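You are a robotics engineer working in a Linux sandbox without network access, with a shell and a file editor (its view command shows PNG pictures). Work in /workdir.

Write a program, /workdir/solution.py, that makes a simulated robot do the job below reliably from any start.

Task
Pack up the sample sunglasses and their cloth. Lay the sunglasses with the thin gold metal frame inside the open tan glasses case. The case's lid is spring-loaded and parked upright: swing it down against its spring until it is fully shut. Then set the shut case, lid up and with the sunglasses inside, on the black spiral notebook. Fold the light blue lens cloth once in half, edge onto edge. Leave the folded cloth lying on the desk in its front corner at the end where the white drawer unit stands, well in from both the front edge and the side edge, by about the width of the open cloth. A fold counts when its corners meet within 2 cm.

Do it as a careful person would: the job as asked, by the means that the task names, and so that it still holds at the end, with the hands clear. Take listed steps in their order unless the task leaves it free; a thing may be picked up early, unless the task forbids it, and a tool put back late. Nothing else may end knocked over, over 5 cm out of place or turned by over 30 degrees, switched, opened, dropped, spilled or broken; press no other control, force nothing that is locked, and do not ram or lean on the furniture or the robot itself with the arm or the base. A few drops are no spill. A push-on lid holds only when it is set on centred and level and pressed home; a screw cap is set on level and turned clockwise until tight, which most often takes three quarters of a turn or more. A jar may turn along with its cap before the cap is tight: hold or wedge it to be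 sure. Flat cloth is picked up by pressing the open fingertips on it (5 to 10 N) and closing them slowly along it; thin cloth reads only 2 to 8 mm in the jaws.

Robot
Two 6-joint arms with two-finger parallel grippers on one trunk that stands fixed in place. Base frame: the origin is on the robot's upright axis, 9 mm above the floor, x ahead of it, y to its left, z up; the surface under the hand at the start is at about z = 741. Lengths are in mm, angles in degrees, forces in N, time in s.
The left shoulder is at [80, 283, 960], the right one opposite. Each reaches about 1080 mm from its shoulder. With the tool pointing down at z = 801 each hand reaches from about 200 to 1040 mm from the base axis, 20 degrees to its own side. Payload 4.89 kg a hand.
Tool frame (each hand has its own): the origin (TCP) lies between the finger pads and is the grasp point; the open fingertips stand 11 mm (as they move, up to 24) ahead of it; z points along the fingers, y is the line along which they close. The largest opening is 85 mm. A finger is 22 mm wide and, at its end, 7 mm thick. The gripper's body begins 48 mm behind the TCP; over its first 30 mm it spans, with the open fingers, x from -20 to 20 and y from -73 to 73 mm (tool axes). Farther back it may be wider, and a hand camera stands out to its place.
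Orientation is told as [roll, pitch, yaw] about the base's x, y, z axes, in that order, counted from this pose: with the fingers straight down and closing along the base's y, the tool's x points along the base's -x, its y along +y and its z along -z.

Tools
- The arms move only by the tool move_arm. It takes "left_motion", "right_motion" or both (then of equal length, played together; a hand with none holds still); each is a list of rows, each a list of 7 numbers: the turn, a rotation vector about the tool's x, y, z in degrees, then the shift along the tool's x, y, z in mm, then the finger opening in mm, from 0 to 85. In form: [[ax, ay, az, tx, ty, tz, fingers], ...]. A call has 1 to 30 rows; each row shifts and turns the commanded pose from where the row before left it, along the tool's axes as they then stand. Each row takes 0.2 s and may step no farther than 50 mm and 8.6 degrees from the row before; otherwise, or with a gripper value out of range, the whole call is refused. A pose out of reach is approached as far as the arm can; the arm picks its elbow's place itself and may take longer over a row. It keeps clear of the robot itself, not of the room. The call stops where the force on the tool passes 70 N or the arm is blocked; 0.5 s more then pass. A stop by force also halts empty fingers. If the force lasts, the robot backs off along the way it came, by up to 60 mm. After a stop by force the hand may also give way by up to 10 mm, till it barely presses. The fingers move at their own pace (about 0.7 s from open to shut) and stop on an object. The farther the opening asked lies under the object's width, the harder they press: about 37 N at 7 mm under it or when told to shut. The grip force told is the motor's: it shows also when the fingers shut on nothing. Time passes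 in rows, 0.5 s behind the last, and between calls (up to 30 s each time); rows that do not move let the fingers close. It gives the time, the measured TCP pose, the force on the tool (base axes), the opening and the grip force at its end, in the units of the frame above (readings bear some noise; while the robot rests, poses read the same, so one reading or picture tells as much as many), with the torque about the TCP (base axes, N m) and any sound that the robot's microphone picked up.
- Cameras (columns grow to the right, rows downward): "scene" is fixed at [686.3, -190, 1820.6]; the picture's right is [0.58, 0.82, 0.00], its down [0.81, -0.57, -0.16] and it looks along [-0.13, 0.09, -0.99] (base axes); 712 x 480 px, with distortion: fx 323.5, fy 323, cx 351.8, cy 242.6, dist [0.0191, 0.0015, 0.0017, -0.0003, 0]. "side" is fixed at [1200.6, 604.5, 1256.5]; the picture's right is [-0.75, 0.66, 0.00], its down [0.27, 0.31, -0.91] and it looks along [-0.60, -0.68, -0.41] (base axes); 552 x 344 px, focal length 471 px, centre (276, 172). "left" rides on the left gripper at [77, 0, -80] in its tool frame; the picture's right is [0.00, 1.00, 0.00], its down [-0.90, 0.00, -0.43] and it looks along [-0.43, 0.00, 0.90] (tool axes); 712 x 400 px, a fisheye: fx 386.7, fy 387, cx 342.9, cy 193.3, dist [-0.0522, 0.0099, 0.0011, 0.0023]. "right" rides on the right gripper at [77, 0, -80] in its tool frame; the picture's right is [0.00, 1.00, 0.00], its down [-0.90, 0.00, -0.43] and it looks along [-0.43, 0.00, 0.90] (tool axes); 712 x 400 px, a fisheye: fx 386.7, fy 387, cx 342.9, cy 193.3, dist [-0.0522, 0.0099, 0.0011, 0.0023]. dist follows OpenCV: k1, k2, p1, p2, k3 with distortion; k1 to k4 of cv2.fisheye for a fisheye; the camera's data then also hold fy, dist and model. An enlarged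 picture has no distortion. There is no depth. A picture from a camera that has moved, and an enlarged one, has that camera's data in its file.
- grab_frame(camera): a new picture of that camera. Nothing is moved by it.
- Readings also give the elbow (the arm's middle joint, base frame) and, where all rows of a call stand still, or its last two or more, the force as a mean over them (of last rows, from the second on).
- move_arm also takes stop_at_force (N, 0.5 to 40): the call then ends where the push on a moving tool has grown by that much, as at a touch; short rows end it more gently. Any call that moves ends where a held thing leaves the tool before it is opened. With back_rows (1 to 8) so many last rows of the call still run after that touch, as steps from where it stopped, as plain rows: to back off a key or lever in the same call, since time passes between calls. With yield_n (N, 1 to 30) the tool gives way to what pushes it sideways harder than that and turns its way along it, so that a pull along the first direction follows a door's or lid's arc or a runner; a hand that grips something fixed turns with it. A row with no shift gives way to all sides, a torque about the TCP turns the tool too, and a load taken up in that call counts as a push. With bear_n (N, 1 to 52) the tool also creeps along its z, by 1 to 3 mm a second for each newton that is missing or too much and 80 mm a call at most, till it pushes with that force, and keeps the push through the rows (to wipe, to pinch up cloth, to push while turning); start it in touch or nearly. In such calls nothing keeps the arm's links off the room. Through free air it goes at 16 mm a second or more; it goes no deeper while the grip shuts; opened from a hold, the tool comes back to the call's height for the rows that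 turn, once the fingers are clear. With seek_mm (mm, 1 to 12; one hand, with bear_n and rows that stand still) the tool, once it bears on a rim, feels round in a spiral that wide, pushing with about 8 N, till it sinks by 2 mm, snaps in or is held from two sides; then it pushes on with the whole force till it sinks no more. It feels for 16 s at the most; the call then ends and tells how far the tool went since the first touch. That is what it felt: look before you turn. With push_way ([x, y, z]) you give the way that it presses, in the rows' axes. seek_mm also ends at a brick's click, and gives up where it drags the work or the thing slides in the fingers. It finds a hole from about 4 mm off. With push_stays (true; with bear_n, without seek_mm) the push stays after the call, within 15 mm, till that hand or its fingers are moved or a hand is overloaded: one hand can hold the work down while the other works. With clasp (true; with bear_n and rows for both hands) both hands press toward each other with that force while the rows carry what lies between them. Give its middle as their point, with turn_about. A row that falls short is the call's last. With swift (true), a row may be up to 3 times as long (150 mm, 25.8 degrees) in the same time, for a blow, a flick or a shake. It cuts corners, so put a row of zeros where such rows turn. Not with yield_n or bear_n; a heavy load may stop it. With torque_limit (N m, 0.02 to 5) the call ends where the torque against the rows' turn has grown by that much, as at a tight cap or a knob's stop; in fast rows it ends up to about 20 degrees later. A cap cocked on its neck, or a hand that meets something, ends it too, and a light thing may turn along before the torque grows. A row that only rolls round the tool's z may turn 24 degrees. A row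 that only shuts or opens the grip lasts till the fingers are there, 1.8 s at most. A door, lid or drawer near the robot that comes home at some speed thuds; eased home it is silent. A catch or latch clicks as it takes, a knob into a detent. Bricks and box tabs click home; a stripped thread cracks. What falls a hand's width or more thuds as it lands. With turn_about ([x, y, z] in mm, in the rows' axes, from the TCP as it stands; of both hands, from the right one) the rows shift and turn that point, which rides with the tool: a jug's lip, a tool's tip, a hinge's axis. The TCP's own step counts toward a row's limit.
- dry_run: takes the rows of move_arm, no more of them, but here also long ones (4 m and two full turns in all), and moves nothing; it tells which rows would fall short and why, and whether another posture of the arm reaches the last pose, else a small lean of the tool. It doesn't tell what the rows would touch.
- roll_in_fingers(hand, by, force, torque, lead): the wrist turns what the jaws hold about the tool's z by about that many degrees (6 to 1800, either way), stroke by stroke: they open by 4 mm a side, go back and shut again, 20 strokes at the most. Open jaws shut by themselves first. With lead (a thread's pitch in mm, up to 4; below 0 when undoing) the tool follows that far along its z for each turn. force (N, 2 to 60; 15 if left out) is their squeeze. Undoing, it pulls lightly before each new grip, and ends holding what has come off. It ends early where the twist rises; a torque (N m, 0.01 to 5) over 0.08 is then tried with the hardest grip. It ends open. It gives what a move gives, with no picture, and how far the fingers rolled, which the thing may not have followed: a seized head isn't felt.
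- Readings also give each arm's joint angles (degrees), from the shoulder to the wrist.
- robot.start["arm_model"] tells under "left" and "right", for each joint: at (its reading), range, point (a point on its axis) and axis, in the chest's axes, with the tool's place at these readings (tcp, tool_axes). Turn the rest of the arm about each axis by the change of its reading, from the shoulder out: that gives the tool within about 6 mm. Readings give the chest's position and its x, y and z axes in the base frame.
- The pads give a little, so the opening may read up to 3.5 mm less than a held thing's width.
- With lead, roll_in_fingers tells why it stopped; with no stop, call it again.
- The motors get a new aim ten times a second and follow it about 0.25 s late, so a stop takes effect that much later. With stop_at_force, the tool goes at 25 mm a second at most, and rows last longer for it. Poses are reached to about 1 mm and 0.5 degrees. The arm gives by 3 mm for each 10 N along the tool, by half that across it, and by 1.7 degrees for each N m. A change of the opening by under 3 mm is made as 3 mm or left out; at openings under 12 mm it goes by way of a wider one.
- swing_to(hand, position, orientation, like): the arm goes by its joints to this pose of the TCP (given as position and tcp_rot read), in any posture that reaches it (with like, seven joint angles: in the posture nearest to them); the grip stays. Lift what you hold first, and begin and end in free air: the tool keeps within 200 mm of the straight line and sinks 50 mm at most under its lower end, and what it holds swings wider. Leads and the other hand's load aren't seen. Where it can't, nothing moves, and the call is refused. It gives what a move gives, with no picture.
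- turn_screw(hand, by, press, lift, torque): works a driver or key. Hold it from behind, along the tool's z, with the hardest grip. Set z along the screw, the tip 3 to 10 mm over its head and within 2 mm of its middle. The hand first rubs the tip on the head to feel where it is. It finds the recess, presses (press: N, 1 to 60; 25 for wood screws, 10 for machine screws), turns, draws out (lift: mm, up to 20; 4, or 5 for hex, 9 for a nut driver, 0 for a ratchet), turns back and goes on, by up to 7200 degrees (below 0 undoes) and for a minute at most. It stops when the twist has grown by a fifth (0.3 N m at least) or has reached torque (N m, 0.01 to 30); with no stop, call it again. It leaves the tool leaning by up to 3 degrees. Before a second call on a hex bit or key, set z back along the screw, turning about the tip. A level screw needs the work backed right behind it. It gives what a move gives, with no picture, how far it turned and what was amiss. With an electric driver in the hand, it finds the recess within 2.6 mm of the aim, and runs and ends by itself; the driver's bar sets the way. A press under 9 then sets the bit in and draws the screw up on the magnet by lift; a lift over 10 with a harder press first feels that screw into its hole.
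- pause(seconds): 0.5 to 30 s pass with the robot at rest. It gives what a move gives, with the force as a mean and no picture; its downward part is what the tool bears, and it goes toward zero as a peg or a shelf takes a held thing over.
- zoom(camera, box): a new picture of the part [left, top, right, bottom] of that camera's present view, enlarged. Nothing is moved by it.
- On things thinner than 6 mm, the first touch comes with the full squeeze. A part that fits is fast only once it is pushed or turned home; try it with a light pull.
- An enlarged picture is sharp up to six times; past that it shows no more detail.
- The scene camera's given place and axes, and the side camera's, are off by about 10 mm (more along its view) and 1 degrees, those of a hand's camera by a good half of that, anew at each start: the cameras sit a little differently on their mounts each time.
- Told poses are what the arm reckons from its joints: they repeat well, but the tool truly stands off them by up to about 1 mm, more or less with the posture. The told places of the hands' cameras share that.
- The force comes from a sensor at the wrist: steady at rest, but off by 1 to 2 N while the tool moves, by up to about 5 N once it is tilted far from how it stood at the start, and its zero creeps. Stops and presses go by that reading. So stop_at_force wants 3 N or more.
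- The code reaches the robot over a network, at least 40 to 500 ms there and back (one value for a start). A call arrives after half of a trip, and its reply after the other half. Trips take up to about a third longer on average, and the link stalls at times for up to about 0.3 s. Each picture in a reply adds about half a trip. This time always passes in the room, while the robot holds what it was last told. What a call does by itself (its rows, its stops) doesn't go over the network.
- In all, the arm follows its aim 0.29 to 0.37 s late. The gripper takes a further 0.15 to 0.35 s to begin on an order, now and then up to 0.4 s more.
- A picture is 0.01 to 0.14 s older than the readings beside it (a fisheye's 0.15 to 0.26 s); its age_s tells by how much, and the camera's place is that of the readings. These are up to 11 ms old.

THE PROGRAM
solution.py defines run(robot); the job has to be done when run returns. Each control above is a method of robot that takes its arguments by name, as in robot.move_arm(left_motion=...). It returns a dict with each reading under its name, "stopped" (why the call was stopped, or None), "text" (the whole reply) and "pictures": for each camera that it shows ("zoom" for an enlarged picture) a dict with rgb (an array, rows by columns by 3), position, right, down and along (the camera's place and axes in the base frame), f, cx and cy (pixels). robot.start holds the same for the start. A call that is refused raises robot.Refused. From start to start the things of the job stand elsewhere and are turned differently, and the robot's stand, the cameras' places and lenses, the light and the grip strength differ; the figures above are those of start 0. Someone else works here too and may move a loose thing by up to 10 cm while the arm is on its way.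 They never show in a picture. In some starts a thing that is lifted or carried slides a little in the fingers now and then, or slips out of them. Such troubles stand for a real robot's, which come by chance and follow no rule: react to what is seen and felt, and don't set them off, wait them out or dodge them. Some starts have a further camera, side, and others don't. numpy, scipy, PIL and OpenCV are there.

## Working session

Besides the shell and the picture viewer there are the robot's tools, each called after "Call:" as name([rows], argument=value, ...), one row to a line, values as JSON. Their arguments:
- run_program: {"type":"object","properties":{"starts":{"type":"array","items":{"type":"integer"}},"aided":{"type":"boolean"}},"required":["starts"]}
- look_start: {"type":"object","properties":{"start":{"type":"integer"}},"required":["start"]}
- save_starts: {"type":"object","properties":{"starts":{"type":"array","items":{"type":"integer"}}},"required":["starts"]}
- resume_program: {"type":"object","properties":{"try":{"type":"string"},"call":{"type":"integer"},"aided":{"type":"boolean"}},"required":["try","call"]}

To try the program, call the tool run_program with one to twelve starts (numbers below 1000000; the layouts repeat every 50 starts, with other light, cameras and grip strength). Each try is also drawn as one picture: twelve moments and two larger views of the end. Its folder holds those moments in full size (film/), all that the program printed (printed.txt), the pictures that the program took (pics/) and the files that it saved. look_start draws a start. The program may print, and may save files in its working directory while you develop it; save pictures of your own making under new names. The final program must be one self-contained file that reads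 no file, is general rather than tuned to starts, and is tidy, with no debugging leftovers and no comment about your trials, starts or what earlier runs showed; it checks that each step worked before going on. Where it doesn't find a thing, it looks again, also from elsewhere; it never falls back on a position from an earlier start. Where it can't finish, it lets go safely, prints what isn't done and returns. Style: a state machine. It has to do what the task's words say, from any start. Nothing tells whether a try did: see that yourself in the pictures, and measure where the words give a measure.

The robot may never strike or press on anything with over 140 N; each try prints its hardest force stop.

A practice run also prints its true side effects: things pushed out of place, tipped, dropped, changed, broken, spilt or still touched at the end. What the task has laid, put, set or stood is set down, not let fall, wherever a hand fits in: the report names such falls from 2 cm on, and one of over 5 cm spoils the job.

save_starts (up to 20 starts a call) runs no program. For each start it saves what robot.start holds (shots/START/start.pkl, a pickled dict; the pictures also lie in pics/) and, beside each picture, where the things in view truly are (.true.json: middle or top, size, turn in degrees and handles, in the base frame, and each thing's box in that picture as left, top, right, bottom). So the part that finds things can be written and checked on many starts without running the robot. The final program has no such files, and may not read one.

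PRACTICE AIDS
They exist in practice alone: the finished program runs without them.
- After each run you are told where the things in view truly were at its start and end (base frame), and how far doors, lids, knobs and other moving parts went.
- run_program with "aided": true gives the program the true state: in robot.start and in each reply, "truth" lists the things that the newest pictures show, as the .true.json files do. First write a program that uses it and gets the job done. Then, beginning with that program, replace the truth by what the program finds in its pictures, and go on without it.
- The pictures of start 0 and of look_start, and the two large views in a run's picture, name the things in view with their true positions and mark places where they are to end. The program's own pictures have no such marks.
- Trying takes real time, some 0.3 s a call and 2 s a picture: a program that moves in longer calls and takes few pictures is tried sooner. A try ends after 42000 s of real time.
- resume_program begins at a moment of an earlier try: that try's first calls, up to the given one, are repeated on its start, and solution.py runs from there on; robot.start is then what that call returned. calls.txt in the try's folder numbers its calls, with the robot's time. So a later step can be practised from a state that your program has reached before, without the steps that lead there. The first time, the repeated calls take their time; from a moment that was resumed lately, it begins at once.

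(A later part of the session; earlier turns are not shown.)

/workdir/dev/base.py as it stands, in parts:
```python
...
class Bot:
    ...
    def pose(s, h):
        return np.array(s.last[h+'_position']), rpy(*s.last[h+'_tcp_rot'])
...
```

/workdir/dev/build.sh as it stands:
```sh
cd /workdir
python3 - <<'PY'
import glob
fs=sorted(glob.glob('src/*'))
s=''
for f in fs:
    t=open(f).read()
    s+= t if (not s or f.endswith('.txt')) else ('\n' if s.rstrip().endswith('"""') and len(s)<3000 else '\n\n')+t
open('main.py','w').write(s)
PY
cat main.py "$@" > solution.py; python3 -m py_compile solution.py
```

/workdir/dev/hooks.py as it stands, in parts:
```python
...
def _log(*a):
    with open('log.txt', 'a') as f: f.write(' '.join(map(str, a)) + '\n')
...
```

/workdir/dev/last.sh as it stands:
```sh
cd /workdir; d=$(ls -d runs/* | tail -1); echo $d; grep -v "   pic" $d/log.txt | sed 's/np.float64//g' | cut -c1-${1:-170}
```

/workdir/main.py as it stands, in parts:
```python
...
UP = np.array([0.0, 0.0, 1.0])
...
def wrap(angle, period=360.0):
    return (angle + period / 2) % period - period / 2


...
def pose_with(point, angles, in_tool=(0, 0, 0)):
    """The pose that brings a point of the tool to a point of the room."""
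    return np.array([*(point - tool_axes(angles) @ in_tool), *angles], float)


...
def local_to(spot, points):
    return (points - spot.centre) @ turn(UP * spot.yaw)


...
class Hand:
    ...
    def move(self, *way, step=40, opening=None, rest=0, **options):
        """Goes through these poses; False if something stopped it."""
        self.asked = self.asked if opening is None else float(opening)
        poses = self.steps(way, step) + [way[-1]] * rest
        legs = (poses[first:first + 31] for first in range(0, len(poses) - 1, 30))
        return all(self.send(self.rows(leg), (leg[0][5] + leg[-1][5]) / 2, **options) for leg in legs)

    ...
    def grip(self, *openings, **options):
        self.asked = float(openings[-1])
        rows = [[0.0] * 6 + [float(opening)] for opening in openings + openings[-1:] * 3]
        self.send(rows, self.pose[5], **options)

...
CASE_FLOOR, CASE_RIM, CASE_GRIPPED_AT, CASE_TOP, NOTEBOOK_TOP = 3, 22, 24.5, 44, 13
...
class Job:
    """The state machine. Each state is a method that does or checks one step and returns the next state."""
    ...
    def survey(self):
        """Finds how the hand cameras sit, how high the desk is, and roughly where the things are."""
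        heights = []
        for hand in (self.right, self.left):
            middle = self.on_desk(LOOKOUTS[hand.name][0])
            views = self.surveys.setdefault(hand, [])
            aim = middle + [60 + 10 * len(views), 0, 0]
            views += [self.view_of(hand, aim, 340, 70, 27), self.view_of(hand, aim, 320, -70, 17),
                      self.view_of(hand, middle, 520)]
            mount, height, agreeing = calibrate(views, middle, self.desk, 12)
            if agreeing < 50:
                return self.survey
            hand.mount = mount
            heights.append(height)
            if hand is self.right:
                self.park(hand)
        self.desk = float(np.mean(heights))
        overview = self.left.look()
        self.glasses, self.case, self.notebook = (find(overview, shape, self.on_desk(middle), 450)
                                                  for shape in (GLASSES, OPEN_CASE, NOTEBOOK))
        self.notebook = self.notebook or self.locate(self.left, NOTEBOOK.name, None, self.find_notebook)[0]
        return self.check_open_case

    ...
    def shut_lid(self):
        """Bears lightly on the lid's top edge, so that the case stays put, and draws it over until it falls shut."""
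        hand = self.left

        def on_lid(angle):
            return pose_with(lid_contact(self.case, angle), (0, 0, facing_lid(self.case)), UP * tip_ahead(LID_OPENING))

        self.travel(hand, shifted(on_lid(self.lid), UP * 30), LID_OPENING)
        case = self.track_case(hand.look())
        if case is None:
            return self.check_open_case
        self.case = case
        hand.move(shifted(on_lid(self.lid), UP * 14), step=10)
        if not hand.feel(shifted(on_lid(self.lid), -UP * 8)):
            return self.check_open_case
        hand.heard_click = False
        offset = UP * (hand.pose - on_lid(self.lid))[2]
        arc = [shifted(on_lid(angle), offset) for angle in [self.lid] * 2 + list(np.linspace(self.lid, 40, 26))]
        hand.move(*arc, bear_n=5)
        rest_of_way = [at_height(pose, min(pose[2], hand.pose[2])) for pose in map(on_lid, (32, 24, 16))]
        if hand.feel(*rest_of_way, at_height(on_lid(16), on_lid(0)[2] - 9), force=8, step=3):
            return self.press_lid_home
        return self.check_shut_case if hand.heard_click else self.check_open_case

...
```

Call:
run_program(starts=[202,205,209,214,221,227], aided=true)

```text
start 202: the program ran to its end; ended at 259 s after 140 calls; force stops 0; side effects: none; picture: runs/040_start202/film.png
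truly, at the start (base frame, mm): gold sunglasses middle [448.0, 403.0, 760.0], turned -69.0 degrees; tan case top [521.0, 231.0, 746.0], turned -135.0 degrees; tan case lid middle [564.0, 188.0, 802.0], turned to 100.0 degrees (shut 0.0, open 100.0); tan glasses case middle [521.0, 231.0, 754.0], turned -135.0 degrees; notebook middle [384.0, 25.0, 750.0], turned -74.0 degrees; lens cloth middle [471.0, -199.0, 744.0], its own corners [[391.0, -129.0, 744.0], [402.0, -279.0, 744.0], [552.0, -268.0, 744.0], [541.0, -119.0, 744.0]], 100% lying open; desk right corner top [471.0, -204.0, 744.0], turned -90.0 degrees; gold sunglasses outer arm middle [465.0, 396.0, 746.0], turned to 1.2 degrees (shut 0.0, open 86.0); gold sunglasses inner arm middle [454.0, 419.0, 751.0], turned to -0.0 degrees (shut 0.0, open 86.0); caliper slide middle [668.0, -135.0, 747.0], slid to 0.0 (shut 0.0, open 150.0); caliper middle [665.0, -202.0, 746.0], turned -90.0 degrees; eraser middle [671.0, -28.0, 750.0], turned -20.0 degrees; black felt pen cap middle [727.0, 120.0, 750.0], turned -120.0 degrees; ruler roller middle [846.0, 224.0, 753.0], turned to 0.1 degrees (shut 0.0, open 360.0)
truly, at the end (base frame, mm): gold sunglasses middle [383.0, 20.0, 775.0], turned 20.0 degrees; tan case top [383.0, 23.0, 759.0], turned -163.0 degrees; tan case lid middle [383.0, 23.0, 794.0], turned to -0.0 degrees (shut 0.0, open 100.0); tan glasses case middle [383.0, 23.0, 767.0], turned -163.0 degrees; notebook middle [384.0, 25.0, 750.0], turned -74.0 degrees; lens cloth middle [469.0, -200.0, 745.0], its own corners [[499.0, -125.0, 744.0], [511.0, -268.0, 745.0], [512.0, -271.0, 744.0], [499.0, -122.0, 744.0]], 53% lying open; desk right corner top [471.0, -204.0, 744.0], turned -90.0 degrees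; caliper middle [665.0, -202.0, 746.0], turned -90.0 degrees; caliper slide middle [668.0, -135.0, 747.0], slid to 0.0 (shut 0.0, open 150.0)
truly, parts that move: tan case lid turns from 0 (shut) to 100 (open) degrees: 100 at the start, -0 to 100 on the way, -0 at the end; gold sunglasses outer arm turns from 0 (shut) to 86 (open) degrees: 1.2 at the start, 1.2 to 1.7 on the way, 1.3 at the end; gold sunglasses inner arm turns from 0 (shut) to 86 (open) degrees: -0 at the start, -0 to -0 on the way, -0 at the end; caliper slide slides from 0 (shut) to 150 (open) mm: 0 at the start, 0 to 0 on the way, 0 at the end; ruler roller turns from 0 (shut) to 360 (open) degrees: 0.1 at the start, 0.1 to 0.1 on the way, 0.1 at the end

start 205: the program ran to its end; ended at 290 s after 142 calls; force stops 0; side effects: none; picture: runs/040_start205/film.png
truly, at the start (base frame, mm): gold sunglasses middle [439.0, 495.0, 766.0], turned 161.0 degrees; tan case top [448.0, 346.0, 752.0], turned -130.0 degrees; tan case lid middle [495.0, 307.0, 808.0], turned to 100.0 degrees (shut 0.0, open 100.0); tan glasses case middle [448.0, 346.0, 761.0], turned -130.0 degrees; notebook middle [489.0, 83.0, 756.0], turned 83.0 degrees; lens cloth middle [480.0, -116.0, 750.0], its own corners [[395.0, -53.0, 750.0], [416.0, -201.0, 750.0], [565.0, -180.0, 750.0], [544.0, -31.0, 750.0]], 100% lying open; desk right corner top [480.0, -121.0, 750.0], turned -86.0 degrees; gold sunglasses inner arm middle [448.0, 480.0, 757.0], turned to -0.0 degrees (shut 0.0, open 86.0); caliper slide middle [672.0, -39.0, 753.0], slid to 0.0 (shut 0.0, open 150.0); eraser middle [667.0, 68.0, 756.0], turned -16.0 degrees; gold sunglasses outer arm middle [423.0, 486.0, 752.0],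 turned to 1.2 degrees (shut 0.0, open 86.0); caliper middle [674.0, -106.0, 752.0], turned -86.0 degrees; black felt pen cap middle [712.0, 219.0, 756.0], turned -116.0 degrees; black felt pen middle [832.0, 575.0, 755.0], turned -44.0 degrees; sunglasses sketch middle [811.0, 676.0, 750.0], its own corners [[636.0, 695.0, 750.0], [748.0, 511.0, 750.0], [987.0, 657.0, 750.0], [874.0, 841.0, 750.0]], 100% lying open; ruler roller middle [824.0, 332.0, 759.0], turned to 0.1 degrees (shut 0.0, open 360.0)
truly, at the end (base frame, mm): gold sunglasses middle [487.0, 77.0, 781.0], turned 175.0 degrees; tan case top [487.0, 83.0, 765.0], turned 173.0 degrees; tan case lid middle [487.0, 83.0, 800.0], turned to -0.0 degrees (shut 0.0, open 100.0); tan glasses case middle [487.0, 83.0, 774.0], turned 173.0 degrees; notebook middle [489.0, 83.0, 756.0], turned 83.0 degrees; lens cloth middle [476.0, -118.0, 752.0], its own corners [[500.0, -41.0, 750.0], [523.0, -181.0, 750.0], [524.0, -186.0, 750.0], [500.0, -38.0, 750.0]], 53% lying open; desk right corner top [480.0, -121.0, 750.0], turned -86.0 degrees; black felt pen cap middle [712.0, 219.0, 756.0], turned -116.0 degrees; gold sunglasses inner arm middle [499.0, 64.0, 773.0], turned to -0.0 degrees (shut 0.0, open 86.0); gold sunglasses outer arm middle [474.0, 64.0, 768.0], turned to 1.3 degrees (shut 0.0, open 86.0)
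truly, parts that move: tan case lid turns from 0 (shut) to 100 (open) degrees: 100 at the start, -0 to 100 on the way, -0 at the end; gold sunglasses inner arm turns from 0 (shut) to 86 (open) degrees: -0 at the start, -0 to 0.4 on the way, -0 at the end; caliper slide slides from 0 (shut) to 150 (open) mm: 0 at the start, 0 to 0 on the way, 0 at the end; gold sunglasses outer arm turns from 0 (shut) to 86 (open) degrees: 1.2 at the start, 1.2 to 2.2 on the way, 1.3 at the end; ruler roller turns from 0 (shut) to 360 (open) degrees: 0.1 at the start, 0.1 to 0.1 on the way, 0.1 at the end

start 209: the program ran to its end; ended at 248 s after 140 calls; force stops 0; side effects: none; picture: runs/040_start209/film.png
truly, at the start (base frame, mm): gold sunglasses middle [305.0, 396.0, 773.0], turned -106.0 degrees; tan case top [481.0, 277.0, 760.0], turned -131.0 degrees; tan case lid middle [527.0, 237.0, 815.0], turned to 100.0 degrees (shut 0.0, open 100.0); tan glasses case middle [481.0, 277.0, 768.0], turned -131.0 degrees; notebook middle [380.0, 57.0, 764.0], turned -72.0 degrees; lens cloth middle [460.0, -155.0, 757.0], its own corners [[375.0, -91.0, 757.0], [396.0, -240.0, 757.0], [544.0, -219.0, 757.0], [524.0, -71.0, 757.0]], 100% lying open; desk right corner top [460.0, -160.0, 757.0], turned -86.0 degrees; caliper slide middle [652.0, -79.0, 760.0], slid to 0.0 (shut 0.0, open 150.0); caliper middle [654.0, -146.0, 760.0], turned -86.0 degrees; eraser middle [648.0, 28.0, 763.0], turned -16.0 degrees; gold sunglasses inner arm middle [320.0, 406.0, 765.0], turned to -0.0 degrees (shut 0.0, open 86.0); gold sunglasses outer arm middle [315.0, 381.0, 760.0], turned to 1.2 degrees (shut 0.0, open 86.0); black felt pen middle [815.0, 534.0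, 763.0], turned -45.0 degrees; sunglasses sketch middle [795.0, 635.0, 757.0], its own corners [[620.0, 655.0, 757.0], [731.0, 471.0, 757.0], [970.0, 615.0, 757.0], [859.0, 800.0, 757.0]], 100% lying open; black felt pen cap middle [694.0, 179.0, 764.0], turned -116.0 degrees; ruler roller middle [806.0, 291.0, 766.0], turned to 0.1 degrees (shut 0.0, open 360.0)
truly, at the end (base frame, mm): gold sunglasses middle [388.0, 39.0, 789.0], turned 24.0 degrees; tan case top [382.0, 46.0, 773.0], turned -162.0 degrees; tan case lid middle [382.0, 46.0, 807.0], turned to -0.0 degrees (shut 0.0, open 100.0); tan glasses case middle [382.0, 46.0, 781.0], turned -162.0 degrees; notebook middle [380.0, 57.0, 764.0], turned -72.0 degrees; lens cloth middle [454.0, -157.0, 759.0], its own corners [[484.0, -82.0, 758.0], [497.0, -226.0, 758.0], [497.0, -228.0, 757.0], [483.0, -79.0, 757.0]], 52% lying open; desk right corner top [460.0, -160.0, 757.0], turned -86.0 degrees; black felt pen cap middle [694.0, 179.0, 764.0], turned -116.0 degrees; caliper middle [654.0, -146.0, 760.0], turned -86.0 degrees
truly, parts that move: tan case lid turns from 0 (shut) to 100 (open) degrees: 100 at the start, -0 to 100 on the way, -0 at the end; caliper slide slides from 0 (shut) to 150 (open) mm: 0 at the start, 0 to 0 on the way, 0 at the end; gold sunglasses inner arm turns from 0 (shut) to 86 (open) degrees: -0 at the start, -0 to -0 on the way, -0 at the end; gold sunglasses outer arm turns from 0 (shut) to 86 (open) degrees: 1.2 at the start, 1.2 to 1.7 on the way, 1.3 at the end; ruler roller turns from 0 (shut) to 360 (open) degrees: 0.1 at the start, 0.1 to 0.1 on the way, 0.1 at the end

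start 214: the program ran to its end; ended at 263 s after 142 calls; force stops 0; side effects: none; picture: runs/040_start214/film.png
truly, at the start (base frame, mm): gold sunglasses middle [397.0, 98.0, 769.0], turned 38.0 degrees; tan case top [483.0, 417.0, 756.0], turned -134.0 degrees; tan case lid middle [527.0, 374.0, 811.0], turned to 100.0 degrees (shut 0.0, open 100.0); tan glasses case middle [483.0, 417.0, 764.0], turned -134.0 degrees; notebook middle [563.0, 139.0, 760.0], turned -2.0 degrees; lens cloth middle [516.0, -114.0, 753.0], its own corners [[431.0, -51.0, 753.0], [452.0, -199.0, 753.0], [601.0, -178.0, 754.0], [579.0, -29.0, 753.0]], 100% lying open; desk right corner top [516.0, -119.0, 753.0], turned -86.0 degrees; caliper slide middle [707.0, -36.0, 756.0], slid to 0.0 (shut 0.0, open 150.0); eraser middle [703.0, 70.0, 759.0], turned -16.0 degrees; caliper middle [709.0, -104.0, 756.0], turned -86.0 degrees; gold sunglasses inner arm middle [379.0, 99.0, 761.0], turned to -0.0 degrees (shut 0.0, open 86.0); gold sunglasses outer arm middle [398.0, 116.0, 756.0], turned to 1.2 degrees (shut 0.0, open 86.0); black felt pen cap middle [747.0, 222.0, 760.0], turned -116.0 degrees
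truly, at the end (base frame, mm): gold sunglasses middle [564.0, 124.0, 785.0], turned 88.0 degrees; tan case top [564.0, 129.0, 769.0], turned -92.0 degrees; tan case lid middle [564.0, 129.0, 803.0], turned to -0.0 degrees (shut 0.0, open 100.0); tan glasses case middle [564.0, 129.0, 777.0], turned -92.0 degrees; notebook middle [563.0, 139.0, 760.0], turned -2.0 degrees; lens cloth middle [511.0, -115.0, 755.0], its own corners [[536.0, -39.0, 754.0], [557.0, -181.0, 754.0], [558.0, -184.0, 753.0], [536.0, -36.0, 753.0]], 53% lying open; desk right corner top [516.0, -119.0, 753.0], turned -86.0 degrees; gold sunglasses outer arm middle [551.0, 137.0, 771.0], turned to 1.3 degrees (shut 0.0, open 86.0); gold sunglasses inner arm middle [553.0, 112.0, 776.0], turned to -0.0 degrees (shut 0.0, open 86.0); black felt pen cap middle [747.0, 222.0, 760.0], turned -116.0 degrees
truly, parts that move: tan case lid turns from 0 (shut) to 100 (open) degrees: 100 at the start, -0 to 100 on the way, -0 at the end; caliper slide slides from 0 (shut) to 150 (open) mm: 0 at the start, 0 to 0 on the way, 0 at the end; gold sunglasses inner arm turns from 0 (shut) to 86 (open) degrees: -0 at the start, -0 to -0 on the way, -0 at the end; gold sunglasses outer arm turns from 0 (shut) to 86 (open) degrees: 1.2 at the start, 1.2 to 1.7 on the way, 1.3 at the end; ruler roller turns from 0 (shut) to 360 (open) degrees: 0.1 at the start, 0.1 to 0.1 on the way, 0.1 at the end

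start 221: the program ran to its end; ended at 255 s after 149 calls; force stops 0; side effects: none; picture: runs/040_start221/film.png
truly, at the start (base frame, mm): gold sunglasses middle [346.0, 389.0, 764.0], turned -168.0 degrees; tan case top [487.0, 265.0, 750.0], turned -157.0 degrees; tan case lid middle [511.0, 208.0, 806.0], turned to 100.0 degrees (shut 0.0, open 100.0); tan glasses case middle [487.0, 265.0, 759.0], turned -157.0 degrees; notebook middle [504.0, 64.0, 754.0], turned -86.0 degrees; lens cloth middle [516.0, -136.0, 748.0], its own corners [[430.0, -74.0, 748.0], [453.0, -222.0, 748.0], [601.0, -199.0, 748.0], [579.0, -51.0, 748.0]], 100% lying open; desk right corner top [516.0, -141.0, 748.0], turned -85.0 degrees; caliper slide middle [707.0, -57.0, 751.0], slid to 0.0 (shut 0.0, open 150.0); caliper middle [710.0, -125.0, 750.0], turned -85.0 degrees; eraser middle [701.0, 49.0, 754.0], turned -15.0 degrees; black felt pen middle [861.0, 558.0, 753.0], turned -44.0 degrees; sunglasses sketch middle [840.0, 659.0, 748.0], its own corners [[664.0, 676.0, 748.0], [778.0, 493.0, 748.0], [1015.0, 641.0, 748.0], [901.0, 824.0, 748.0]], 100% lying open; ruler roller middle [855.0, 315.0, 757.0], turned to 0.1 degrees (shut 0.0, open 360.0); rolling ruler middle [873.0, 327.0, 758.0], turned -56.0 degrees; gold sunglasses inner arm middle [361.0, 381.0, 755.0], turned to -0.0 degrees (shut 0.0, open 86.0); black felt pen cap middle [745.0, 201.0, 754.0], turned -115.0 degrees
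truly, at the end (base frame, mm): gold sunglasses middle [501.0, 57.0, 779.0], turned -175.0 degrees; tan case top [503.0, 59.0, 763.0], turned -177.0 degrees; tan case lid middle [503.0, 59.0, 798.0], turned to -0.0 degrees (shut 0.0, open 100.0); tan glasses case middle [503.0, 59.0, 772.0], turned -177.0 degrees; notebook middle [504.0, 64.0, 754.0], turned -86.0 degrees; lens cloth middle [507.0, -139.0, 749.0], its own corners [[531.0, -62.0, 748.0], [555.0, -203.0, 748.0], [556.0, -207.0, 748.0], [531.0, -59.0, 748.0]], 53% lying open; desk right corner top [516.0, -141.0, 748.0], turned -85.0 degrees; black felt pen cap middle [745.0, 201.0, 754.0], turned -115.0 degrees
truly, parts that move: tan case lid turns from 0 (shut) to 100 (open) degrees: 100 at the start, -0 to 100 on the way, -0 at the end; caliper slide slides from 0 (shut) to 150 (open) mm: 0 at the start, 0 to 0 on the way, 0 at the end; ruler roller turns from 0 (shut) to 360 (open) degrees: 0.1 at the start, 0.1 to 0.1 on the way, 0.1 at the end; gold sunglasses inner arm turns from 0 (shut) to 86 (open) degrees: -0 at the start, -0 to -0 on the way, -0 at the end; gold sunglasses outer arm turns from 0 (shut) to 86 (open) degrees: 1.2 at the start, 0.7 to 1.6 on the way, 1.2 at the end

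start 227: the program ran to its end; ended at 289 s after 151 calls; force stops 0; side effects: none; picture: runs/040_start227/film.png
truly, at the start (base frame, mm): gold sunglasses middle [410.0, 355.0, 775.0], turned 15.0 degrees; tan case top [538.0, 190.0, 761.0], turned -138.0 degrees; tan case lid middle [579.0, 145.0, 817.0], turned to 100.0 degrees (shut 0.0, open 100.0); tan glasses case middle [538.0, 190.0, 770.0], turned -138.0 degrees; notebook middle [507.0, -29.0, 765.0], turned 108.0 degrees; lens cloth middle [467.0, -237.0, 759.0], its own corners [[391.0, -163.0, 759.0], [394.0, -313.0, 759.0], [544.0, -310.0, 759.0], [541.0, -160.0, 759.0]], 100% lying open; desk right corner top [467.0, -242.0, 759.0], turned -93.0 degrees; caliper slide middle [667.0, -183.0, 762.0], slid to 0.0 (shut 0.0, open 150.0); eraser middle [675.0, -77.0, 765.0], turned -23.0 degrees; caliper middle [661.0, -250.0, 761.0], turned -93.0 degrees; black felt pen middle [899.0, 407.0, 764.0], turned -51.0 degrees; sunglasses sketch middle [891.0, 510.0, 759.0], its own corners [[719.0, 550.0, 759.0], [809.0, 354.0, 759.0], [1063.0, 470.0, 759.0], [973.0, 666.0, 759.0]], 100% lying open; gold sunglasses outer arm middle [418.0, 372.0, 762.0], turned to 1.2 degrees (shut 0.0, open 86.0); ruler roller middle [862.0, 167.0, 768.0], turned to 0.1 degrees (shut 0.0, open 360.0); rolling ruler middle [881.0, 176.0, 769.0], turned -63.0 degrees; black felt pen cap middle [738.0, 69.0, 766.0], turned -123.0 degrees
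truly, at the end (base frame, mm): gold sunglasses middle [508.0, -38.0, 791.0], turned 21.0 degrees; tan case top [507.0, -36.0, 774.0], turned -162.0 degrees; tan case lid middle [507.0, -36.0, 809.0], turned to -0.0 degrees (shut 0.0, open 100.0); tan glasses case middle [507.0, -36.0, 783.0], turned -162.0 degrees; notebook middle [507.0, -29.0, 765.0], turned 108.0 degrees; lens cloth middle [460.0, -238.0, 761.0], its own corners [[495.0, -164.0, 759.0], [500.0, -309.0, 766.0], [497.0, -313.0, 759.0], [494.0, -163.0, 759.0]], 51% lying open; desk right corner top [467.0, -242.0, 759.0], turned -93.0 degrees; caliper middle [661.0, -250.0, 761.0], turned -93.0 degrees; caliper slide middle [667.0, -183.0, 762.0], slid to 0.0 (shut 0.0, open 150.0)
truly, parts that move: tan case lid turns from 0 (shut) to 100 (open) degrees: 100 at the start, -0 to 100 on the way, -0 at the end; caliper slide slides from 0 (shut) to 150 (open) mm: 0 at the start, 0 to 0 on the way, 0 at the end; gold sunglasses outer arm turns from 0 (shut) to 86 (open) degrees: 1.2 at the start, 1.2 to 1.7 on the way, 1.3 at the end; ruler roller turns from 0 (shut) to 360 (open) degrees: 0.1 at the start, 0.1 to 0.1 on the way, 0.1 at the end; gold sunglasses inner arm turns from 0 (shut) to 86 (open) degrees: -0 at the start, -0 to -0 on the way, -0 at the end
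```

```bash
cd /workdir && for s in 202 205 209 214 221 227; do echo "== $s"; grep -E "CORRUPT|STATE|fit |MOVED tan glasses|force on the tool passed" runs/040_start$s/log.txt | sed 's/ desk.*//; s/STATE //; s/  */ /g; s/moved //' | cut -c1-70 | tr '\n' ';' | sed 's/check_open_case/coc/g; s/check_shut_case/csc/g; s/MOVED tan glasses case/MV/g'; echo; done
```

```text
== 202
survey;coc;take_glasses; CORRUPT glasses [ 14.7 -13.6 0. ] -5;coc; CORRUPT case [-70.5 37.8 0. ] 9;take_glasses;lay_glasses; fit 56 [ 1.7 -4. ] -2.9 score 0.22;find_case_again;lay_glasses; fit 56 [0.5 0.9] -0.0 score 0.98;free_left_hand;coc; CORRUPT case [18.1 -8.6 0. ] -8;shut_lid; fit 122 [ 5.7 -14.2] 5.5 score 0.44;coc;shut_lid; fit 122 [-0.2 0.1] 0.1 score 0.98; MV [521. 231. 754.] [528. 223. 754.] -134.0 0 ;press_lid_home;csc; CORRUPT case [ 18.7 -98.2 0. ] -6;take_case;csc; CORRUPT notebook [80. 0.7 0. ] 6;take_case; MV [528. 223. 754.] [527. 224. 784.] -134.0 0 ;set_case; MV [527. 224. 784.] [463. 23. 784.] -158.0 1 ; MV [463. 23. 784.] [383. 22. 784.] -163.0 0 ; MV [383. 22. 784.] [383. 22. 768.] -163.0 0 ;release_case;csc;find_corner;check_cloth; CORRUPT cloth [-32.1 50.7 0. ] -14;pinch_cloth; fit 82 [1.4 8.7] -4.0 score 0.07;check_cloth;pinch_cloth; fit 82 [-0.5 0.1] -0.1 score 0.93;fold_cloth;release_cloth;check_cloth;check_corners;csc;
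== 205
survey;coc;take_glasses; CORRUPT glasses [-79.9 3.8 0. ] 3;coc; CORRUPT case [-57. -82.2 0. ] 13;take_glasses;lay_glasses; fit 55 [-0.9 -7.7] 4.3 score 0.35;find_case_again;lay_glasses; fit 54 [-0.2 0.1] -0.0 score 0.98;free_left_hand;coc; CORRUPT case [-11.5 -16.4 0. ] -15;shut_lid; fit 120 [-1.7 0.4] 9.0 score 0.31;coc;shut_lid; fit 120 [0.3 0.3] 0.0 score 0.89; MV [448. 346. 761.] [451. 343. 761.] -130.0 0 ; MV [451. 343. 761.] [457. 339. 761.] -130.0 0 ;press_lid_home;csc; CORRUPT case [-17.1 78.1 0. ] -10;take_case;csc; CORRUPT notebook [-7.3 18.6 0. ] 7;take_case; MV [457. 339. 761.] [456. 339. 791.] -130.0 0 ;set_case; MV [456. 339. 791.] [480. 103. 791.] 179.0 0 ; MV [480. 103. 791.] [487. 83. 791.] 173.0 0 ; MV [487. 83. 791.] [487. 83. 774.] 173.0 0 ;release_case;csc;find_corner;check_cloth; CORRUPT cloth [29.2 27.4 0. ] 7;pinch_cloth; fit 84 [ 0.9 -11.6] 3.6 score 0.06;check_cloth;pinch_cloth; fit 84 [-1.6 0.5] 0.3 score 0.92;fold_cloth;release_cloth;check_cloth;check_corners;csc;
== 209
survey;coc;take_glasses; CORRUPT glasses [ 37.2 -14.8 0. ] -4;coc; CORRUPT case [-11.8 38.2 0. ] -3;take_glasses;lay_glasses; fit 58 [ 7.5 -0.2] -4.6 score 0.04;find_case_again;lay_glasses; fit 57 [1.3 0.5] -0.2 score 0.95;free_left_hand;coc; CORRUPT case [-44.6 -40.1 0. ] -10;shut_lid; fit 122 [-3.1 6.6] 5.7 score 0.28;coc;shut_lid; fit 122 [0.1 0.1] 0.1 score 0.98; MV [481. 277. 768.] [487. 270. 768.] -131.0 0 ;press_lid_home;csc; CORRUPT case [ 17.3 -10. 0. ] 6;take_case;csc; CORRUPT notebook [-12.1 -15.9 0. ] 14;take_case; MV [487. 270. 768.] [487. 271. 798.] -131.0 0 ;set_case; MV [487. 271. 798.] [368. 38. 797.] -148.0 0 ; MV [368. 38. 797.] [382. 46. 798.] -162.0 0 ; MV [382. 46. 798.] [382. 46. 781.] -162.0 0 ;release_case;csc;find_corner;check_cloth; CORRUPT cloth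 [14.6 13.7 0. ] -12;pinch_cloth; fit 81 [-14.1 -14.7] 11.7 score 0.77;fold_cloth;release_cloth;check_cloth;check_corners;csc;
== 214
survey;coc;take_glasses; CORRUPT glasses [-59.7 80.2 0. ] -10;coc; CORRUPT case [59.3 9.2 0. ] -4;take_glasses;lay_glasses; MV [483. 417. 764.] [484. 416. 767.] -134.0 4 ; MV [484. 416. 767.] [485. 415. 770.] -134.0 9 ; fit 56 [-4.1 10.7] 5.7 score 0.06;find_case_again; MV [485. 415. 770.] [485. 416. 764.] -136.0 0 ;lay_glasses; fit 57 [ 1.3 -1.2] -0.1 score 0.91;free_left_hand;coc; CORRUPT case [-7.3 39.3 0. ] -1;shut_lid; fit 122 [ 0.5 -17.5] -4.0 score 0.32;coc;shut_lid; fit 122 [ 0.6 -0.1] -0.1 score 0.96; MV [485. 416. 764.] [492. 408. 764.] -135.0 0 ;press_lid_home;csc; CORRUPT case [-37.2 14.8 0. ] -2;take_case;csc; CORRUPT notebook [ 6.2 19. 0. ] 14;take_case; MV [492. 408. 764.] [492. 408. 794.] -135.0 0 ;set_case; MV [492. 408. 794.] [572. 155. 795.] -78.0 0 ; MV [572. 155. 795.] [563. 129. 795.] -92.0 1 ; MV [563. 129. 795.] [564. 129. 777.] -92.0 0 ;release_case;csc;find_corner;check_cloth; CORRUPT cloth [-59.3 8.9 0. ] 3;pinch_cloth; fit 80 [ 5.4 -12.3] -3.7 score 0.03;check_cloth;pinch_cloth; fit 80 [-1.3 1. ] 0.1 score 0.96;fold_cloth;release_cloth;check_cloth;check_corners;csc;
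== 221
survey;coc;take_glasses; CORRUPT glasses [ 51.1 -61.6 0. ] 4;coc; CORRUPT case [-36.1 17.2 0. ] 10;take_glasses;lay_glasses; fit 49 [-3.7 -7.4] 0.7 score 0.11;find_case_again;lay_glasses; fit 50 [-2.2 1. ] -1.6 score 0.84;free_left_hand;coc;centre_glasses;coc; CORRUPT case [98. 19.7 0. ] -13;shut_lid; fit 118 [ 9.9 -10.5] 5.8 score 0.27;coc;shut_lid; fit 118 [0.9 0. ] -0.1 score 0.98; MV [487. 265. 759.] [488. 261. 759.] -157.0 0 ; MV [488. 261. 759.] [491. 254. 759.] -158.0 0 ;press_lid_home;csc; CORRUPT case [-38.6 -10.7 0. ] 2;take_case;csc; CORRUPT notebook [47.1 88.2 0. ] 8;take_case; MV [491. 254. 759.] [490. 254. 787.] -158.0 0 ;set_case; MV [490. 254. 787.] [550. 151. 782.] -168.0 1 ; MV [550. 151. 782.] [504. 59. 783.] -177.0 0 ; MV [504. 59. 783.] [503. 59. 772.] -177.0 0 ;release_case;csc;find_corner;check_cloth; CORRUPT cloth [72.1 34.6 0. ] -10;pinch_cloth; fit 80 [ 8.4 -3.5] -1.0 score 0.06;check_cloth;pinch_cloth; fit 81 [-0.6 -0.5] 0.0 score 0.90;fold_cloth;release_cloth;check_cloth;check_corners;csc;
== 227
survey;coc;take_glasses; CORRUPT glasses [54.2 84. 0. ] 11;coc; CORRUPT case [-97.1 23.8 0. ] 1;take_glasses;lay_glasses; fit 55 [ -3.6 -10.1] -4.9 score 0.16;find_case_again;lay_glasses; fit 55 [ 0.2 -0.4] -0.0 score 0.95;free_left_hand;coc; CORRUPT case [-55.6 57.5 0. ] -7;shut_lid; fit 123 [-3.5 14.8] -3.7 score 0.31;coc;shut_lid; fit 123 [ 0.2 -0.2] 0.1 score 0.97; MV [538. 190. 770.] [546. 181. 770.] -139.0 0 ;press_lid_home;csc; CORRUPT case [26.4 75.5 0. ] 13;take_case;csc; CORRUPT notebook [-24. -32. 0.] -9;take_case; MV [546. 181. 770.] [546. 181. 800.] -139.0 0 ;set_case; MV [546. 181. 800.] [482. -60. 799.] -171.0 1 ; MV [482. -60. 799.] [506. -36. 801.] -162.0 1 ; MV [506. -36. 801.] [507. -36. 783.] -162.0 0 ;release_case;csc;find_corner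;check_cloth; CORRUPT cloth [54.3 25.5 0. ] -8;pinch_cloth; fit 84 [-1.8 -1.1] -4.1 score 0.02;check_cloth;pinch_cloth; fit 84 [-0. -1.1] 0.4 score 0.94;fold_cloth;release_cloth;check_cloth;check_corners;check_cloth;check_corners;csc;
```

```bash
cd /workdir && cat > dev/kdrops.py <<'E'

_seen = Counter()
_sc = Job.set_case
def set_case(self):
    _seen['s'] += 1
    if _seen['s'] > 3: return _sc(self)
    r = np.random.default_rng(int(abs(self.left.mount[0]) * 1e4) + _seen['s'])
    h = self.left
    if _seen['s'] == 1: self._from = h.pose.copy()
    over = self.notebook.centre + UP * (CASE_GRIPPED_AT + NOTEBOOK_TOP + 17)
    yaw = sorted((wrap(self.notebook.yaw), wrap(self.notebook.yaw + 180)), key=lambda yaw: abs(yaw - 15))[0]
    goal = pose_with(over, (0, self.grasp[4], yaw))
    want = r.uniform(-5, 50)
    for p in np.linspace(self._from, goal, 100):
        if (np.abs(local_to(self.notebook, p[:3])[:2]) - (105, 78)).max() < want: break
    h.move(p, step=20)
    _log('   DROP at', round(want))
    h.grip(85)
    return self.release_case
Job.set_case = set_case
def _redirect(job, state): return None if state == job.find_corner else state
E
bash dev/build.sh dev/hooks.py dev/kdrops.py
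```

```text
(no output)
```

Call:
run_program(starts=[304,306,310,316], aided=true)

```text
start 304: the program ran to its end; ended at 267 s after 149 calls; force stops 0; side effects: none; picture: runs/041_start304/film.png
truly, at the start (base frame, mm): gold sunglasses middle [406.0, 319.0, 758.0], turned -48.0 degrees; tan case top [580.0, 247.0, 744.0], turned -145.0 degrees; tan case lid middle [615.0, 196.0, 800.0], turned to 100.0 degrees (shut 0.0, open 100.0); tan glasses case middle [580.0, 247.0, 753.0], turned -145.0 degrees; notebook middle [468.0, 22.0, 748.0], turned 168.0 degrees; lens cloth middle [474.0, -221.0, 742.0], its own corners [[403.0, -143.0, 742.0], [396.0, -293.0, 742.0], [546.0, -299.0, 742.0], [552.0, -150.0, 742.0]], 100% lying open; desk right corner top [474.0, -226.0, 742.0], turned -97.0 degrees; caliper slide middle [677.0, -180.0, 745.0], slid to 0.0 (shut 0.0, open 150.0); caliper middle [667.0, -247.0, 744.0], turned -97.0 degrees; eraser middle [692.0, -75.0, 748.0], turned -27.0 degrees; gold sunglasses outer arm middle [424.0, 319.0, 745.0], turned to 1.2 degrees (shut 0.0, open 86.0); gold sunglasses inner arm middle [405.0, 336.0, 749.0], turned to -0.0 degrees (shut 0.0, open 86.0); black felt pen cap middle [764.0, 66.0, 749.0], turned -127.0 degrees
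truly, at the end (base frame, mm): gold sunglasses middle [469.0, 26.0, 774.0], turned 89.0 degrees; tan case top [466.0, 18.0, 757.0], turned -101.0 degrees; tan case lid middle [466.0, 18.0, 792.0], turned to -0.0 degrees (shut 0.0, open 100.0); tan glasses case middle [466.0, 18.0, 766.0], turned -101.0 degrees; notebook middle [468.0, 22.0, 748.0], turned 168.0 degrees; lens cloth middle [474.0, -221.0, 742.0], its own corners [[403.0, -143.0, 742.0], [396.0, -293.0, 742.0], [546.0, -299.0, 742.0], [552.0, -150.0, 742.0]], 100% lying open; desk right corner top [474.0, -226.0, 742.0], turned -97.0 degrees; gold sunglasses inner arm middle [457.0, 13.0, 765.0], turned to -0.0 degrees (shut 0.0, open 86.0); caliper middle [667.0, -247.0, 744.0], turned -97.0 degrees; caliper slide middle [677.0, -180.0, 745.0], slid to 0.0 (shut 0.0, open 150.0); gold sunglasses outer arm middle [456.0, 38.0, 760.0], turned to 1.3 degrees (shut 0.0, open 86.0); eraser middle [692.0, -75.0, 748.0], turned -27.0 degrees
truly, parts that move: tan case lid turns from 0 (shut) to 100 (open) degrees: 100 at the start, -0 to 100 on the way, -0 at the end; caliper slide slides from 0 (shut) to 150 (open) mm: 0 at the start, 0 to 0 on the way, 0 at the end; gold sunglasses outer arm turns from 0 (shut) to 86 (open) degrees: 1.2 at the start, 1.2 to 1.5 on the way, 1.3 at the end; gold sunglasses inner arm turns from 0 (shut) to 86 (open) degrees: -0 at the start, -0 to -0 on the way, -0 at the end; ruler roller turns from 0 (shut) to 360 (open) degrees: 0.1 at the start, 0.1 to 0.1 on the way, 0.1 at the end

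start 306: the program ran to its end; ended at 283 s after 165 calls; force stops 0; side effects: none; picture: runs/041_start306/film.png
truly, at the start (base frame, mm): gold sunglasses middle [396.0, 487.0, 775.0], turned -66.0 degrees; tan case top [507.0, 287.0, 762.0], turned -105.0 degrees; tan case lid middle [566.0, 272.0, 817.0], turned to 100.0 degrees (shut 0.0, open 100.0); tan glasses case middle [507.0, 287.0, 770.0], turned -105.0 degrees; notebook middle [528.0, 64.0, 766.0], turned 101.0 degrees; lens cloth middle [533.0, -161.0, 759.0], its own corners [[448.0, -97.0, 759.0], [469.0, -246.0, 759.0], [618.0, -224.0, 759.0], [596.0, -76.0, 759.0]], 100% lying open; desk right corner top [533.0, -166.0, 759.0], turned -86.0 degrees; caliper slide middle [724.0, -83.0, 762.0], slid to 0.0 (shut 0.0, open 150.0); eraser middle [720.0, 23.0, 765.0], turned -16.0 degrees; caliper middle [727.0, -151.0, 762.0], turned -86.0 degrees; gold sunglasses outer arm middle [414.0, 481.0, 762.0], turned to 1.2 degrees (shut 0.0, open 86.0); gold sunglasses inner arm middle [401.0, 503.0, 767.0], turned to -0.0 degrees (shut 0.0, open 86.0); black felt pen cap middle [765.0, 175.0, 766.0], turned -116.0 degrees
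truly, at the end (base frame, mm): gold sunglasses middle [531.0, 81.0, 791.0], turned 10.0 degrees; tan case top [525.0, 65.0, 775.0], turned -169.0 degrees; tan case lid middle [525.0, 65.0, 809.0], turned to -0.0 degrees (shut 0.0, open 100.0); tan glasses case middle [525.0, 65.0, 783.0], turned -169.0 degrees; notebook middle [528.0, 64.0, 766.0], turned 101.0 degrees; lens cloth middle [533.0, -161.0, 759.0], its own corners [[448.0, -97.0, 759.0], [469.0, -246.0, 759.0], [618.0, -224.0, 759.0], [596.0, -76.0, 759.0]], 100% lying open; desk right corner top [533.0, -166.0, 759.0], turned -86.0 degrees; caliper middle [727.0, -151.0, 762.0], turned -86.0 degrees; caliper slide middle [724.0, -83.0, 762.0], slid to 0.0 (shut 0.0, open 150.0); gold sunglasses inner arm middle [516.0, 90.0, 782.0], turned to -0.0 degrees (shut 0.0, open 86.0); gold sunglasses outer arm middle [540.0, 97.0, 777.0], turned to 1.2 degrees (shut 0.0, open 86.0); eraser middle [720.0, 23.0, 765.0], turned -16.0 degrees
truly, parts that move: tan case lid turns from 0 (shut) to 100 (open) degrees: 100 at the start, -0 to 100 on the way, -0 at the end; caliper slide slides from 0 (shut) to 150 (open) mm: 0 at the start, 0 to 0 on the way, 0 at the end; gold sunglasses outer arm turns from 0 (shut) to 86 (open) degrees: 1.2 at the start, 1.2 to 1.5 on the way, 1.2 at the end; gold sunglasses inner arm turns from 0 (shut) to 86 (open) degrees: -0 at the start, -0 to -0 on the way, -0 at the end; ruler roller turns from 0 (shut) to 360 (open) degrees: 0.1 at the start, 0.1 to 0.1 on the way, 0.1 at the end

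start 310: the program ran to its end; ended at 302 s after 219 calls; force stops 0; side effects: none; picture: runs/041_start310/film.png
truly, at the start (base frame, mm): gold sunglasses middle [446.0, 453.0, 768.0], turned -12.0 degrees; tan case top [543.0, 285.0, 754.0], turned -167.0 degrees; tan case lid middle [558.0, 226.0, 810.0], turned to 100.0 degrees (shut 0.0, open 100.0); tan glasses case middle [543.0, 285.0, 763.0], turned -167.0 degrees; notebook middle [446.0, 79.0, 758.0], turned 81.0 degrees; lens cloth middle [506.0, -161.0, 752.0], its own corners [[430.0, -87.0, 752.0], [433.0, -237.0, 752.0], [583.0, -235.0, 752.0], [580.0, -85.0, 752.0]], 100% lying open; desk right corner top [506.0, -166.0, 752.0], turned -93.0 degrees; caliper middle [700.0, -176.0, 754.0], turned -93.0 degrees; caliper slide middle [706.0, -108.0, 755.0], slid to 0.0 (shut 0.0, open 150.0); eraser middle [715.0, -2.0, 758.0], turned -23.0 degrees; gold sunglasses outer arm middle [460.0, 464.0, 754.0], turned to 1.2 degrees (shut 0.0, open 86.0); gold sunglasses inner arm middle [436.0, 467.0, 759.0], turned to -0.0 degrees (shut 0.0, open 86.0); black felt pen cap middle [779.0, 143.0, 758.0], turned -123.0 degrees
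truly, at the end (base frame, mm): gold sunglasses middle [493.0, 169.0, 781.0], turned 4.0 degrees; tan case top [493.0, 174.0, 763.0], turned -179.0 degrees; tan case lid middle [494.0, 180.0, 797.0], turned to -0.0 degrees (shut 0.0, open 100.0); tan glasses case middle [493.0, 175.0, 772.0], turned -179.0 degrees; notebook middle [446.0, 79.0, 758.0], turned 81.0 degrees; lens cloth middle [506.0, -161.0, 752.0], its own corners [[430.0, -87.0, 752.0], [433.0, -237.0, 752.0], [583.0, -235.0, 752.0], [580.0, -85.0, 752.0]], 100% lying open; desk right corner top [506.0, -166.0, 752.0], turned -93.0 degrees; gold sunglasses inner arm middle [479.0, 178.0, 771.0], turned to -0.0 degrees (shut 0.0, open 86.0); gold sunglasses outer arm middle [503.0, 182.0, 764.0], turned to 1.2 degrees (shut 0.0, open 86.0); eraser middle [715.0, -2.0, 758.0], turned -23.0 degrees; black felt pen cap middle [779.0, 143.0, 758.0], turned -123.0 degrees; caliper slide middle [706.0, -108.0, 755.0], slid to 0.0 (shut 0.0, open 150.0); caliper middle [700.0, -176.0, 754.0], turned -93.0 degrees
truly, parts that move: tan case lid turns from 0 (shut) to 100 (open) degrees: 100 at the start, -0 to 100 on the way, -0 at the end; caliper slide slides from 0 (shut) to 150 (open) mm: 0 at the start, 0 to 0 on the way, 0 at the end; gold sunglasses outer arm turns from 0 (shut) to 86 (open) degrees: 1.2 at the start, 0.7 to 1.5 on the way, 1.2 at the end; gold sunglasses inner arm turns from 0 (shut) to 86 (open) degrees: -0 at the start, -0 to -0 on the way, -0 at the end; ruler roller turns from 0 (shut) to 360 (open) degrees: 0.1 at the start, 0.1 to 0.1 on the way, 0.1 at the end
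Stopped because no progress at 'check_shut_case'. Not done: set the case on the notebook; fold the cloth and leave it in the desk's corner.

start 316: the program ran to its end; ended at 316 s after 214 calls; force stops 0; side effects: none; picture: runs/041_start316/film.png
truly, at the start (base frame, mm): gold sunglasses middle [379.0, 227.0, 766.0], turned 122.0 degrees; tan case top [575.0, 451.0, 752.0], turned -150.0 degrees; tan case lid middle [605.0, 398.0, 808.0], turned to 100.0 degrees (shut 0.0, open 100.0); tan glasses case middle [575.0, 451.0, 760.0], turned -150.0 degrees; notebook middle [527.0, 14.0, 756.0], turned -55.0 degrees; lens cloth middle [507.0, -213.0, 750.0], its own corners [[430.0, -140.0, 750.0], [434.0, -290.0, 750.0], [584.0, -286.0, 750.0], [580.0, -136.0, 750.0]], 100% lying open; desk right corner top [507.0, -218.0, 749.0], turned -92.0 degrees; eraser middle [714.0, -52.0, 756.0], turned -22.0 degrees; caliper slide middle [706.0, -158.0, 753.0], slid to 0.0 (shut 0.0, open 150.0); caliper middle [701.0, -225.0, 752.0], turned -92.0 degrees; gold sunglasses outer arm middle [361.0, 230.0, 752.0], turned to 1.2 degrees (shut 0.0, open 86.0); gold sunglasses inner arm middle [376.0, 210.0, 757.0], turned to -0.0 degrees (shut 0.0, open 86.0); black felt pen cap middle [776.0, 94.0, 756.0], turned -123.0 degrees
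truly, at the end (base frame, mm): gold sunglasses middle [542.0, 158.0, 775.0], turned -139.0 degrees; tan case top [543.0, 150.0, 760.0], turned -146.0 degrees; tan case lid middle [539.0, 156.0, 793.0], turned to -0.0 degrees (shut 0.0, open 100.0); tan glasses case middle [542.0, 151.0, 768.0], turned -146.0 degrees; notebook middle [527.0, 14.0, 756.0], turned -55.0 degrees; lens cloth middle [507.0, -213.0, 750.0], its own corners [[430.0, -140.0, 750.0], [434.0, -290.0, 750.0], [584.0, -286.0, 750.0], [580.0, -136.0, 750.0]], 100% lying open; desk right corner top [507.0, -218.0, 749.0], turned -92.0 degrees; gold sunglasses inner arm middle [560.0, 157.0, 768.0], turned to -0.0 degrees (shut 0.0, open 86.0); gold sunglasses outer arm middle [543.0, 138.0, 764.0], turned to 1.3 degrees (shut 0.0, open 86.0); black felt pen cap middle [776.0, 94.0, 756.0], turned -123.0 degrees; eraser middle [714.0, -52.0, 756.0], turned -22.0 degrees; caliper middle [701.0, -225.0, 752.0], turned -92.0 degrees; caliper slide middle [706.0, -158.0, 753.0], slid to 0.0 (shut 0.0, open 150.0); ruler roller middle [900.0, 193.0, 758.0], turned to 0.1 degrees (shut 0.0, open 360.0); rolling ruler middle [919.0, 202.0, 760.0], turned -63.0 degrees
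truly, parts that move: tan case lid turns from 0 (shut) to 100 (open) degrees: 100 at the start, -0 to 100 on the way, -0 at the end; caliper slide slides from 0 (shut) to 150 (open) mm: 0 at the start, 0 to 0 on the way, 0 at the end; gold sunglasses outer arm turns from 0 (shut) to 86 (open) degrees: 1.2 at the start, 1.2 to 1.6 on the way, 1.3 at the end; gold sunglasses inner arm turns from 0 (shut) to 86 (open) degrees: -0 at the start, -0 to -0 on the way, -0 at the end; ruler roller turns from 0 (shut) to 360 (open) degrees: 0.1 at the start, 0.1 to 0.1 on the way, 0.1 at the end
Stopped because no progress at 'check_shut_case'. Not done: set the case on the notebook; fold the cloth and leave it in the desk's corner.
```

```bash
cd /workdir && for s in 310 316; do echo == $s; n=$(grep -n DROP runs/041_start$s/log.txt | tail -1 | cut -d: -f1); grep -c DROP runs/041_start$s/log.txt; sed -n "$n,+48p" runs/041_start$s/log.txt | grep -E "DROP|MOVED tan glasses|find shut|STATE|pic|stop" | cut -c1-170; done; for s in 304 306; do grep -A3 DROP runs/041_start$s/log.txt | grep -E "DROP|glasses case"; grep -A8 DROP runs/041_start$s/log.txt | grep "MOVED tan glasses"; done
```

```text
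== 310
1
   DROP at 24
      MOVED tan glasses case [493. 175. 786.] [493. 175. 772.] -179.0 10 
STATE release_case desk 752.9 100 
STATE check_shut_case desk 752.9 100 
   pic 19
   find shut case [493.  173.3 765.9] 0.4 score 0.88 err [-0.   1.7 -0.6]
   pic 20
   find shut case [491.3 176.  752.9] 1.2 score 0.87 err [ 1.7 -1.   0.2]
   find shut case [493.4 176.1 765.9] 1.5 score 0.94 err [-0.4 -1.1  0.5]
STATE take_case desk 752.9 100 
   pic 21
   find shut case [497.3 177.1 752.9] 2.1 score 0.87 err [-4.3 -2.   1.1]
   pic 22
   find shut case None
STATE check_shut_case desk 752.9 100 
   pic 23
   find shut case [493.  172.6 765.9] -0.3 score 0.90 err [ 0.   2.4 -1.3]
   pic 24
   find shut case [493.7 175.6 752.9] 1.6 score 0.83 err [-0.7 -0.6  0.6]
   find shut case [493.9 175.7 765.9] -0.1 score 0.81 err [-0.9 -0.7 -1.1]
STATE take_case desk 752.9 100 
   pic 25
   find shut case [497.3 177.  752.9] 2.2 score 0.82 err [-4.3 -1.9  1.2]
   pic 26
   find shut case None
STATE check_shut_case desk 752.9 100 
   pic 27
   find shut case [493.4 173.5 765.9] 0.9 score 0.85 err [-0.4  1.5 -0.1]
== 316
1
   DROP at 31
      MOVED tan glasses case [543. 151. 786.] [542. 151. 768.] -146.0 12 
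STATE release_case desk 750.3 100 
STATE check_shut_case desk 750.3 100 
   pic 18
   find shut case [543.7 148.9 763.3] 33.6 score 0.85 err [-0.2  2.7 -0.4]
   pic 19
   find shut case [542.5 153.1 750.3] 33.9 score 0.96 err [-1.6 -1.4 -0.1]
   find shut case [546.3 155.6 763.3] 33.5 score 0.87 err [-6.1 -1.5 -0.5]
STATE take_case desk 750.3 100 
   pic 20
   find shut case [543.4 155.6 750.3] 34.4 score 0.92 err [-3.8 -3.   0.4]
   pic 21
   find shut case None
STATE check_shut_case desk 750.3 100 
   pic 22
   find shut case [543.5 149.1 763.3] 33.6 score 0.88 err [-0.2  2.4 -0.4]
   pic 23
   find shut case [542.5 152.9 750.3] 33.8 score 0.94 err [-1.5 -1.3 -0.2]
   find shut case [545.5 155.5 763.3] 33.1 score 0.84 err [-5.4 -1.8 -0.9]
STATE take_case desk 750.3 100 
   pic 24
   find shut case [543.9 156.  750.3] 34.4 score 0.91 err [-4.4 -3.1  0.4]
   pic 25
   find shut case None
STATE check_shut_case desk 750.3 100 
   pic 26
   find shut case [543.6 149.1 763.3] 33.6 score 0.89 err [-0.3  2.5 -0.4]
   DROP at 7
   DROP at 13
   DROP at 46
      MOVED tan glasses case [522. 122. 782.] [522. 127. 765.] -120.0 7 
      MOVED tan glasses case [522. 127. 765.] [524. 130. 764.] -116.0 7 
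      MOVED tan glasses case [524. 127. 793.] [524. 130. 764.] -122.0 7 
      MOVED tan glasses case [540. 155. 791.] [537. 155. 762.] -127.0 6 
   DROP at 41
   DROP at -4
   DROP at 3
      MOVED tan glasses case [522. 183. 799.] [523. 183. 779.] -136.0 6 
      MOVED tan glasses case [519. 136. 805.] [519. 136. 783.] -148.0 0 
      MOVED tan glasses case [523. 144. 800.] [526. 146. 783.] -145.0 11 
```

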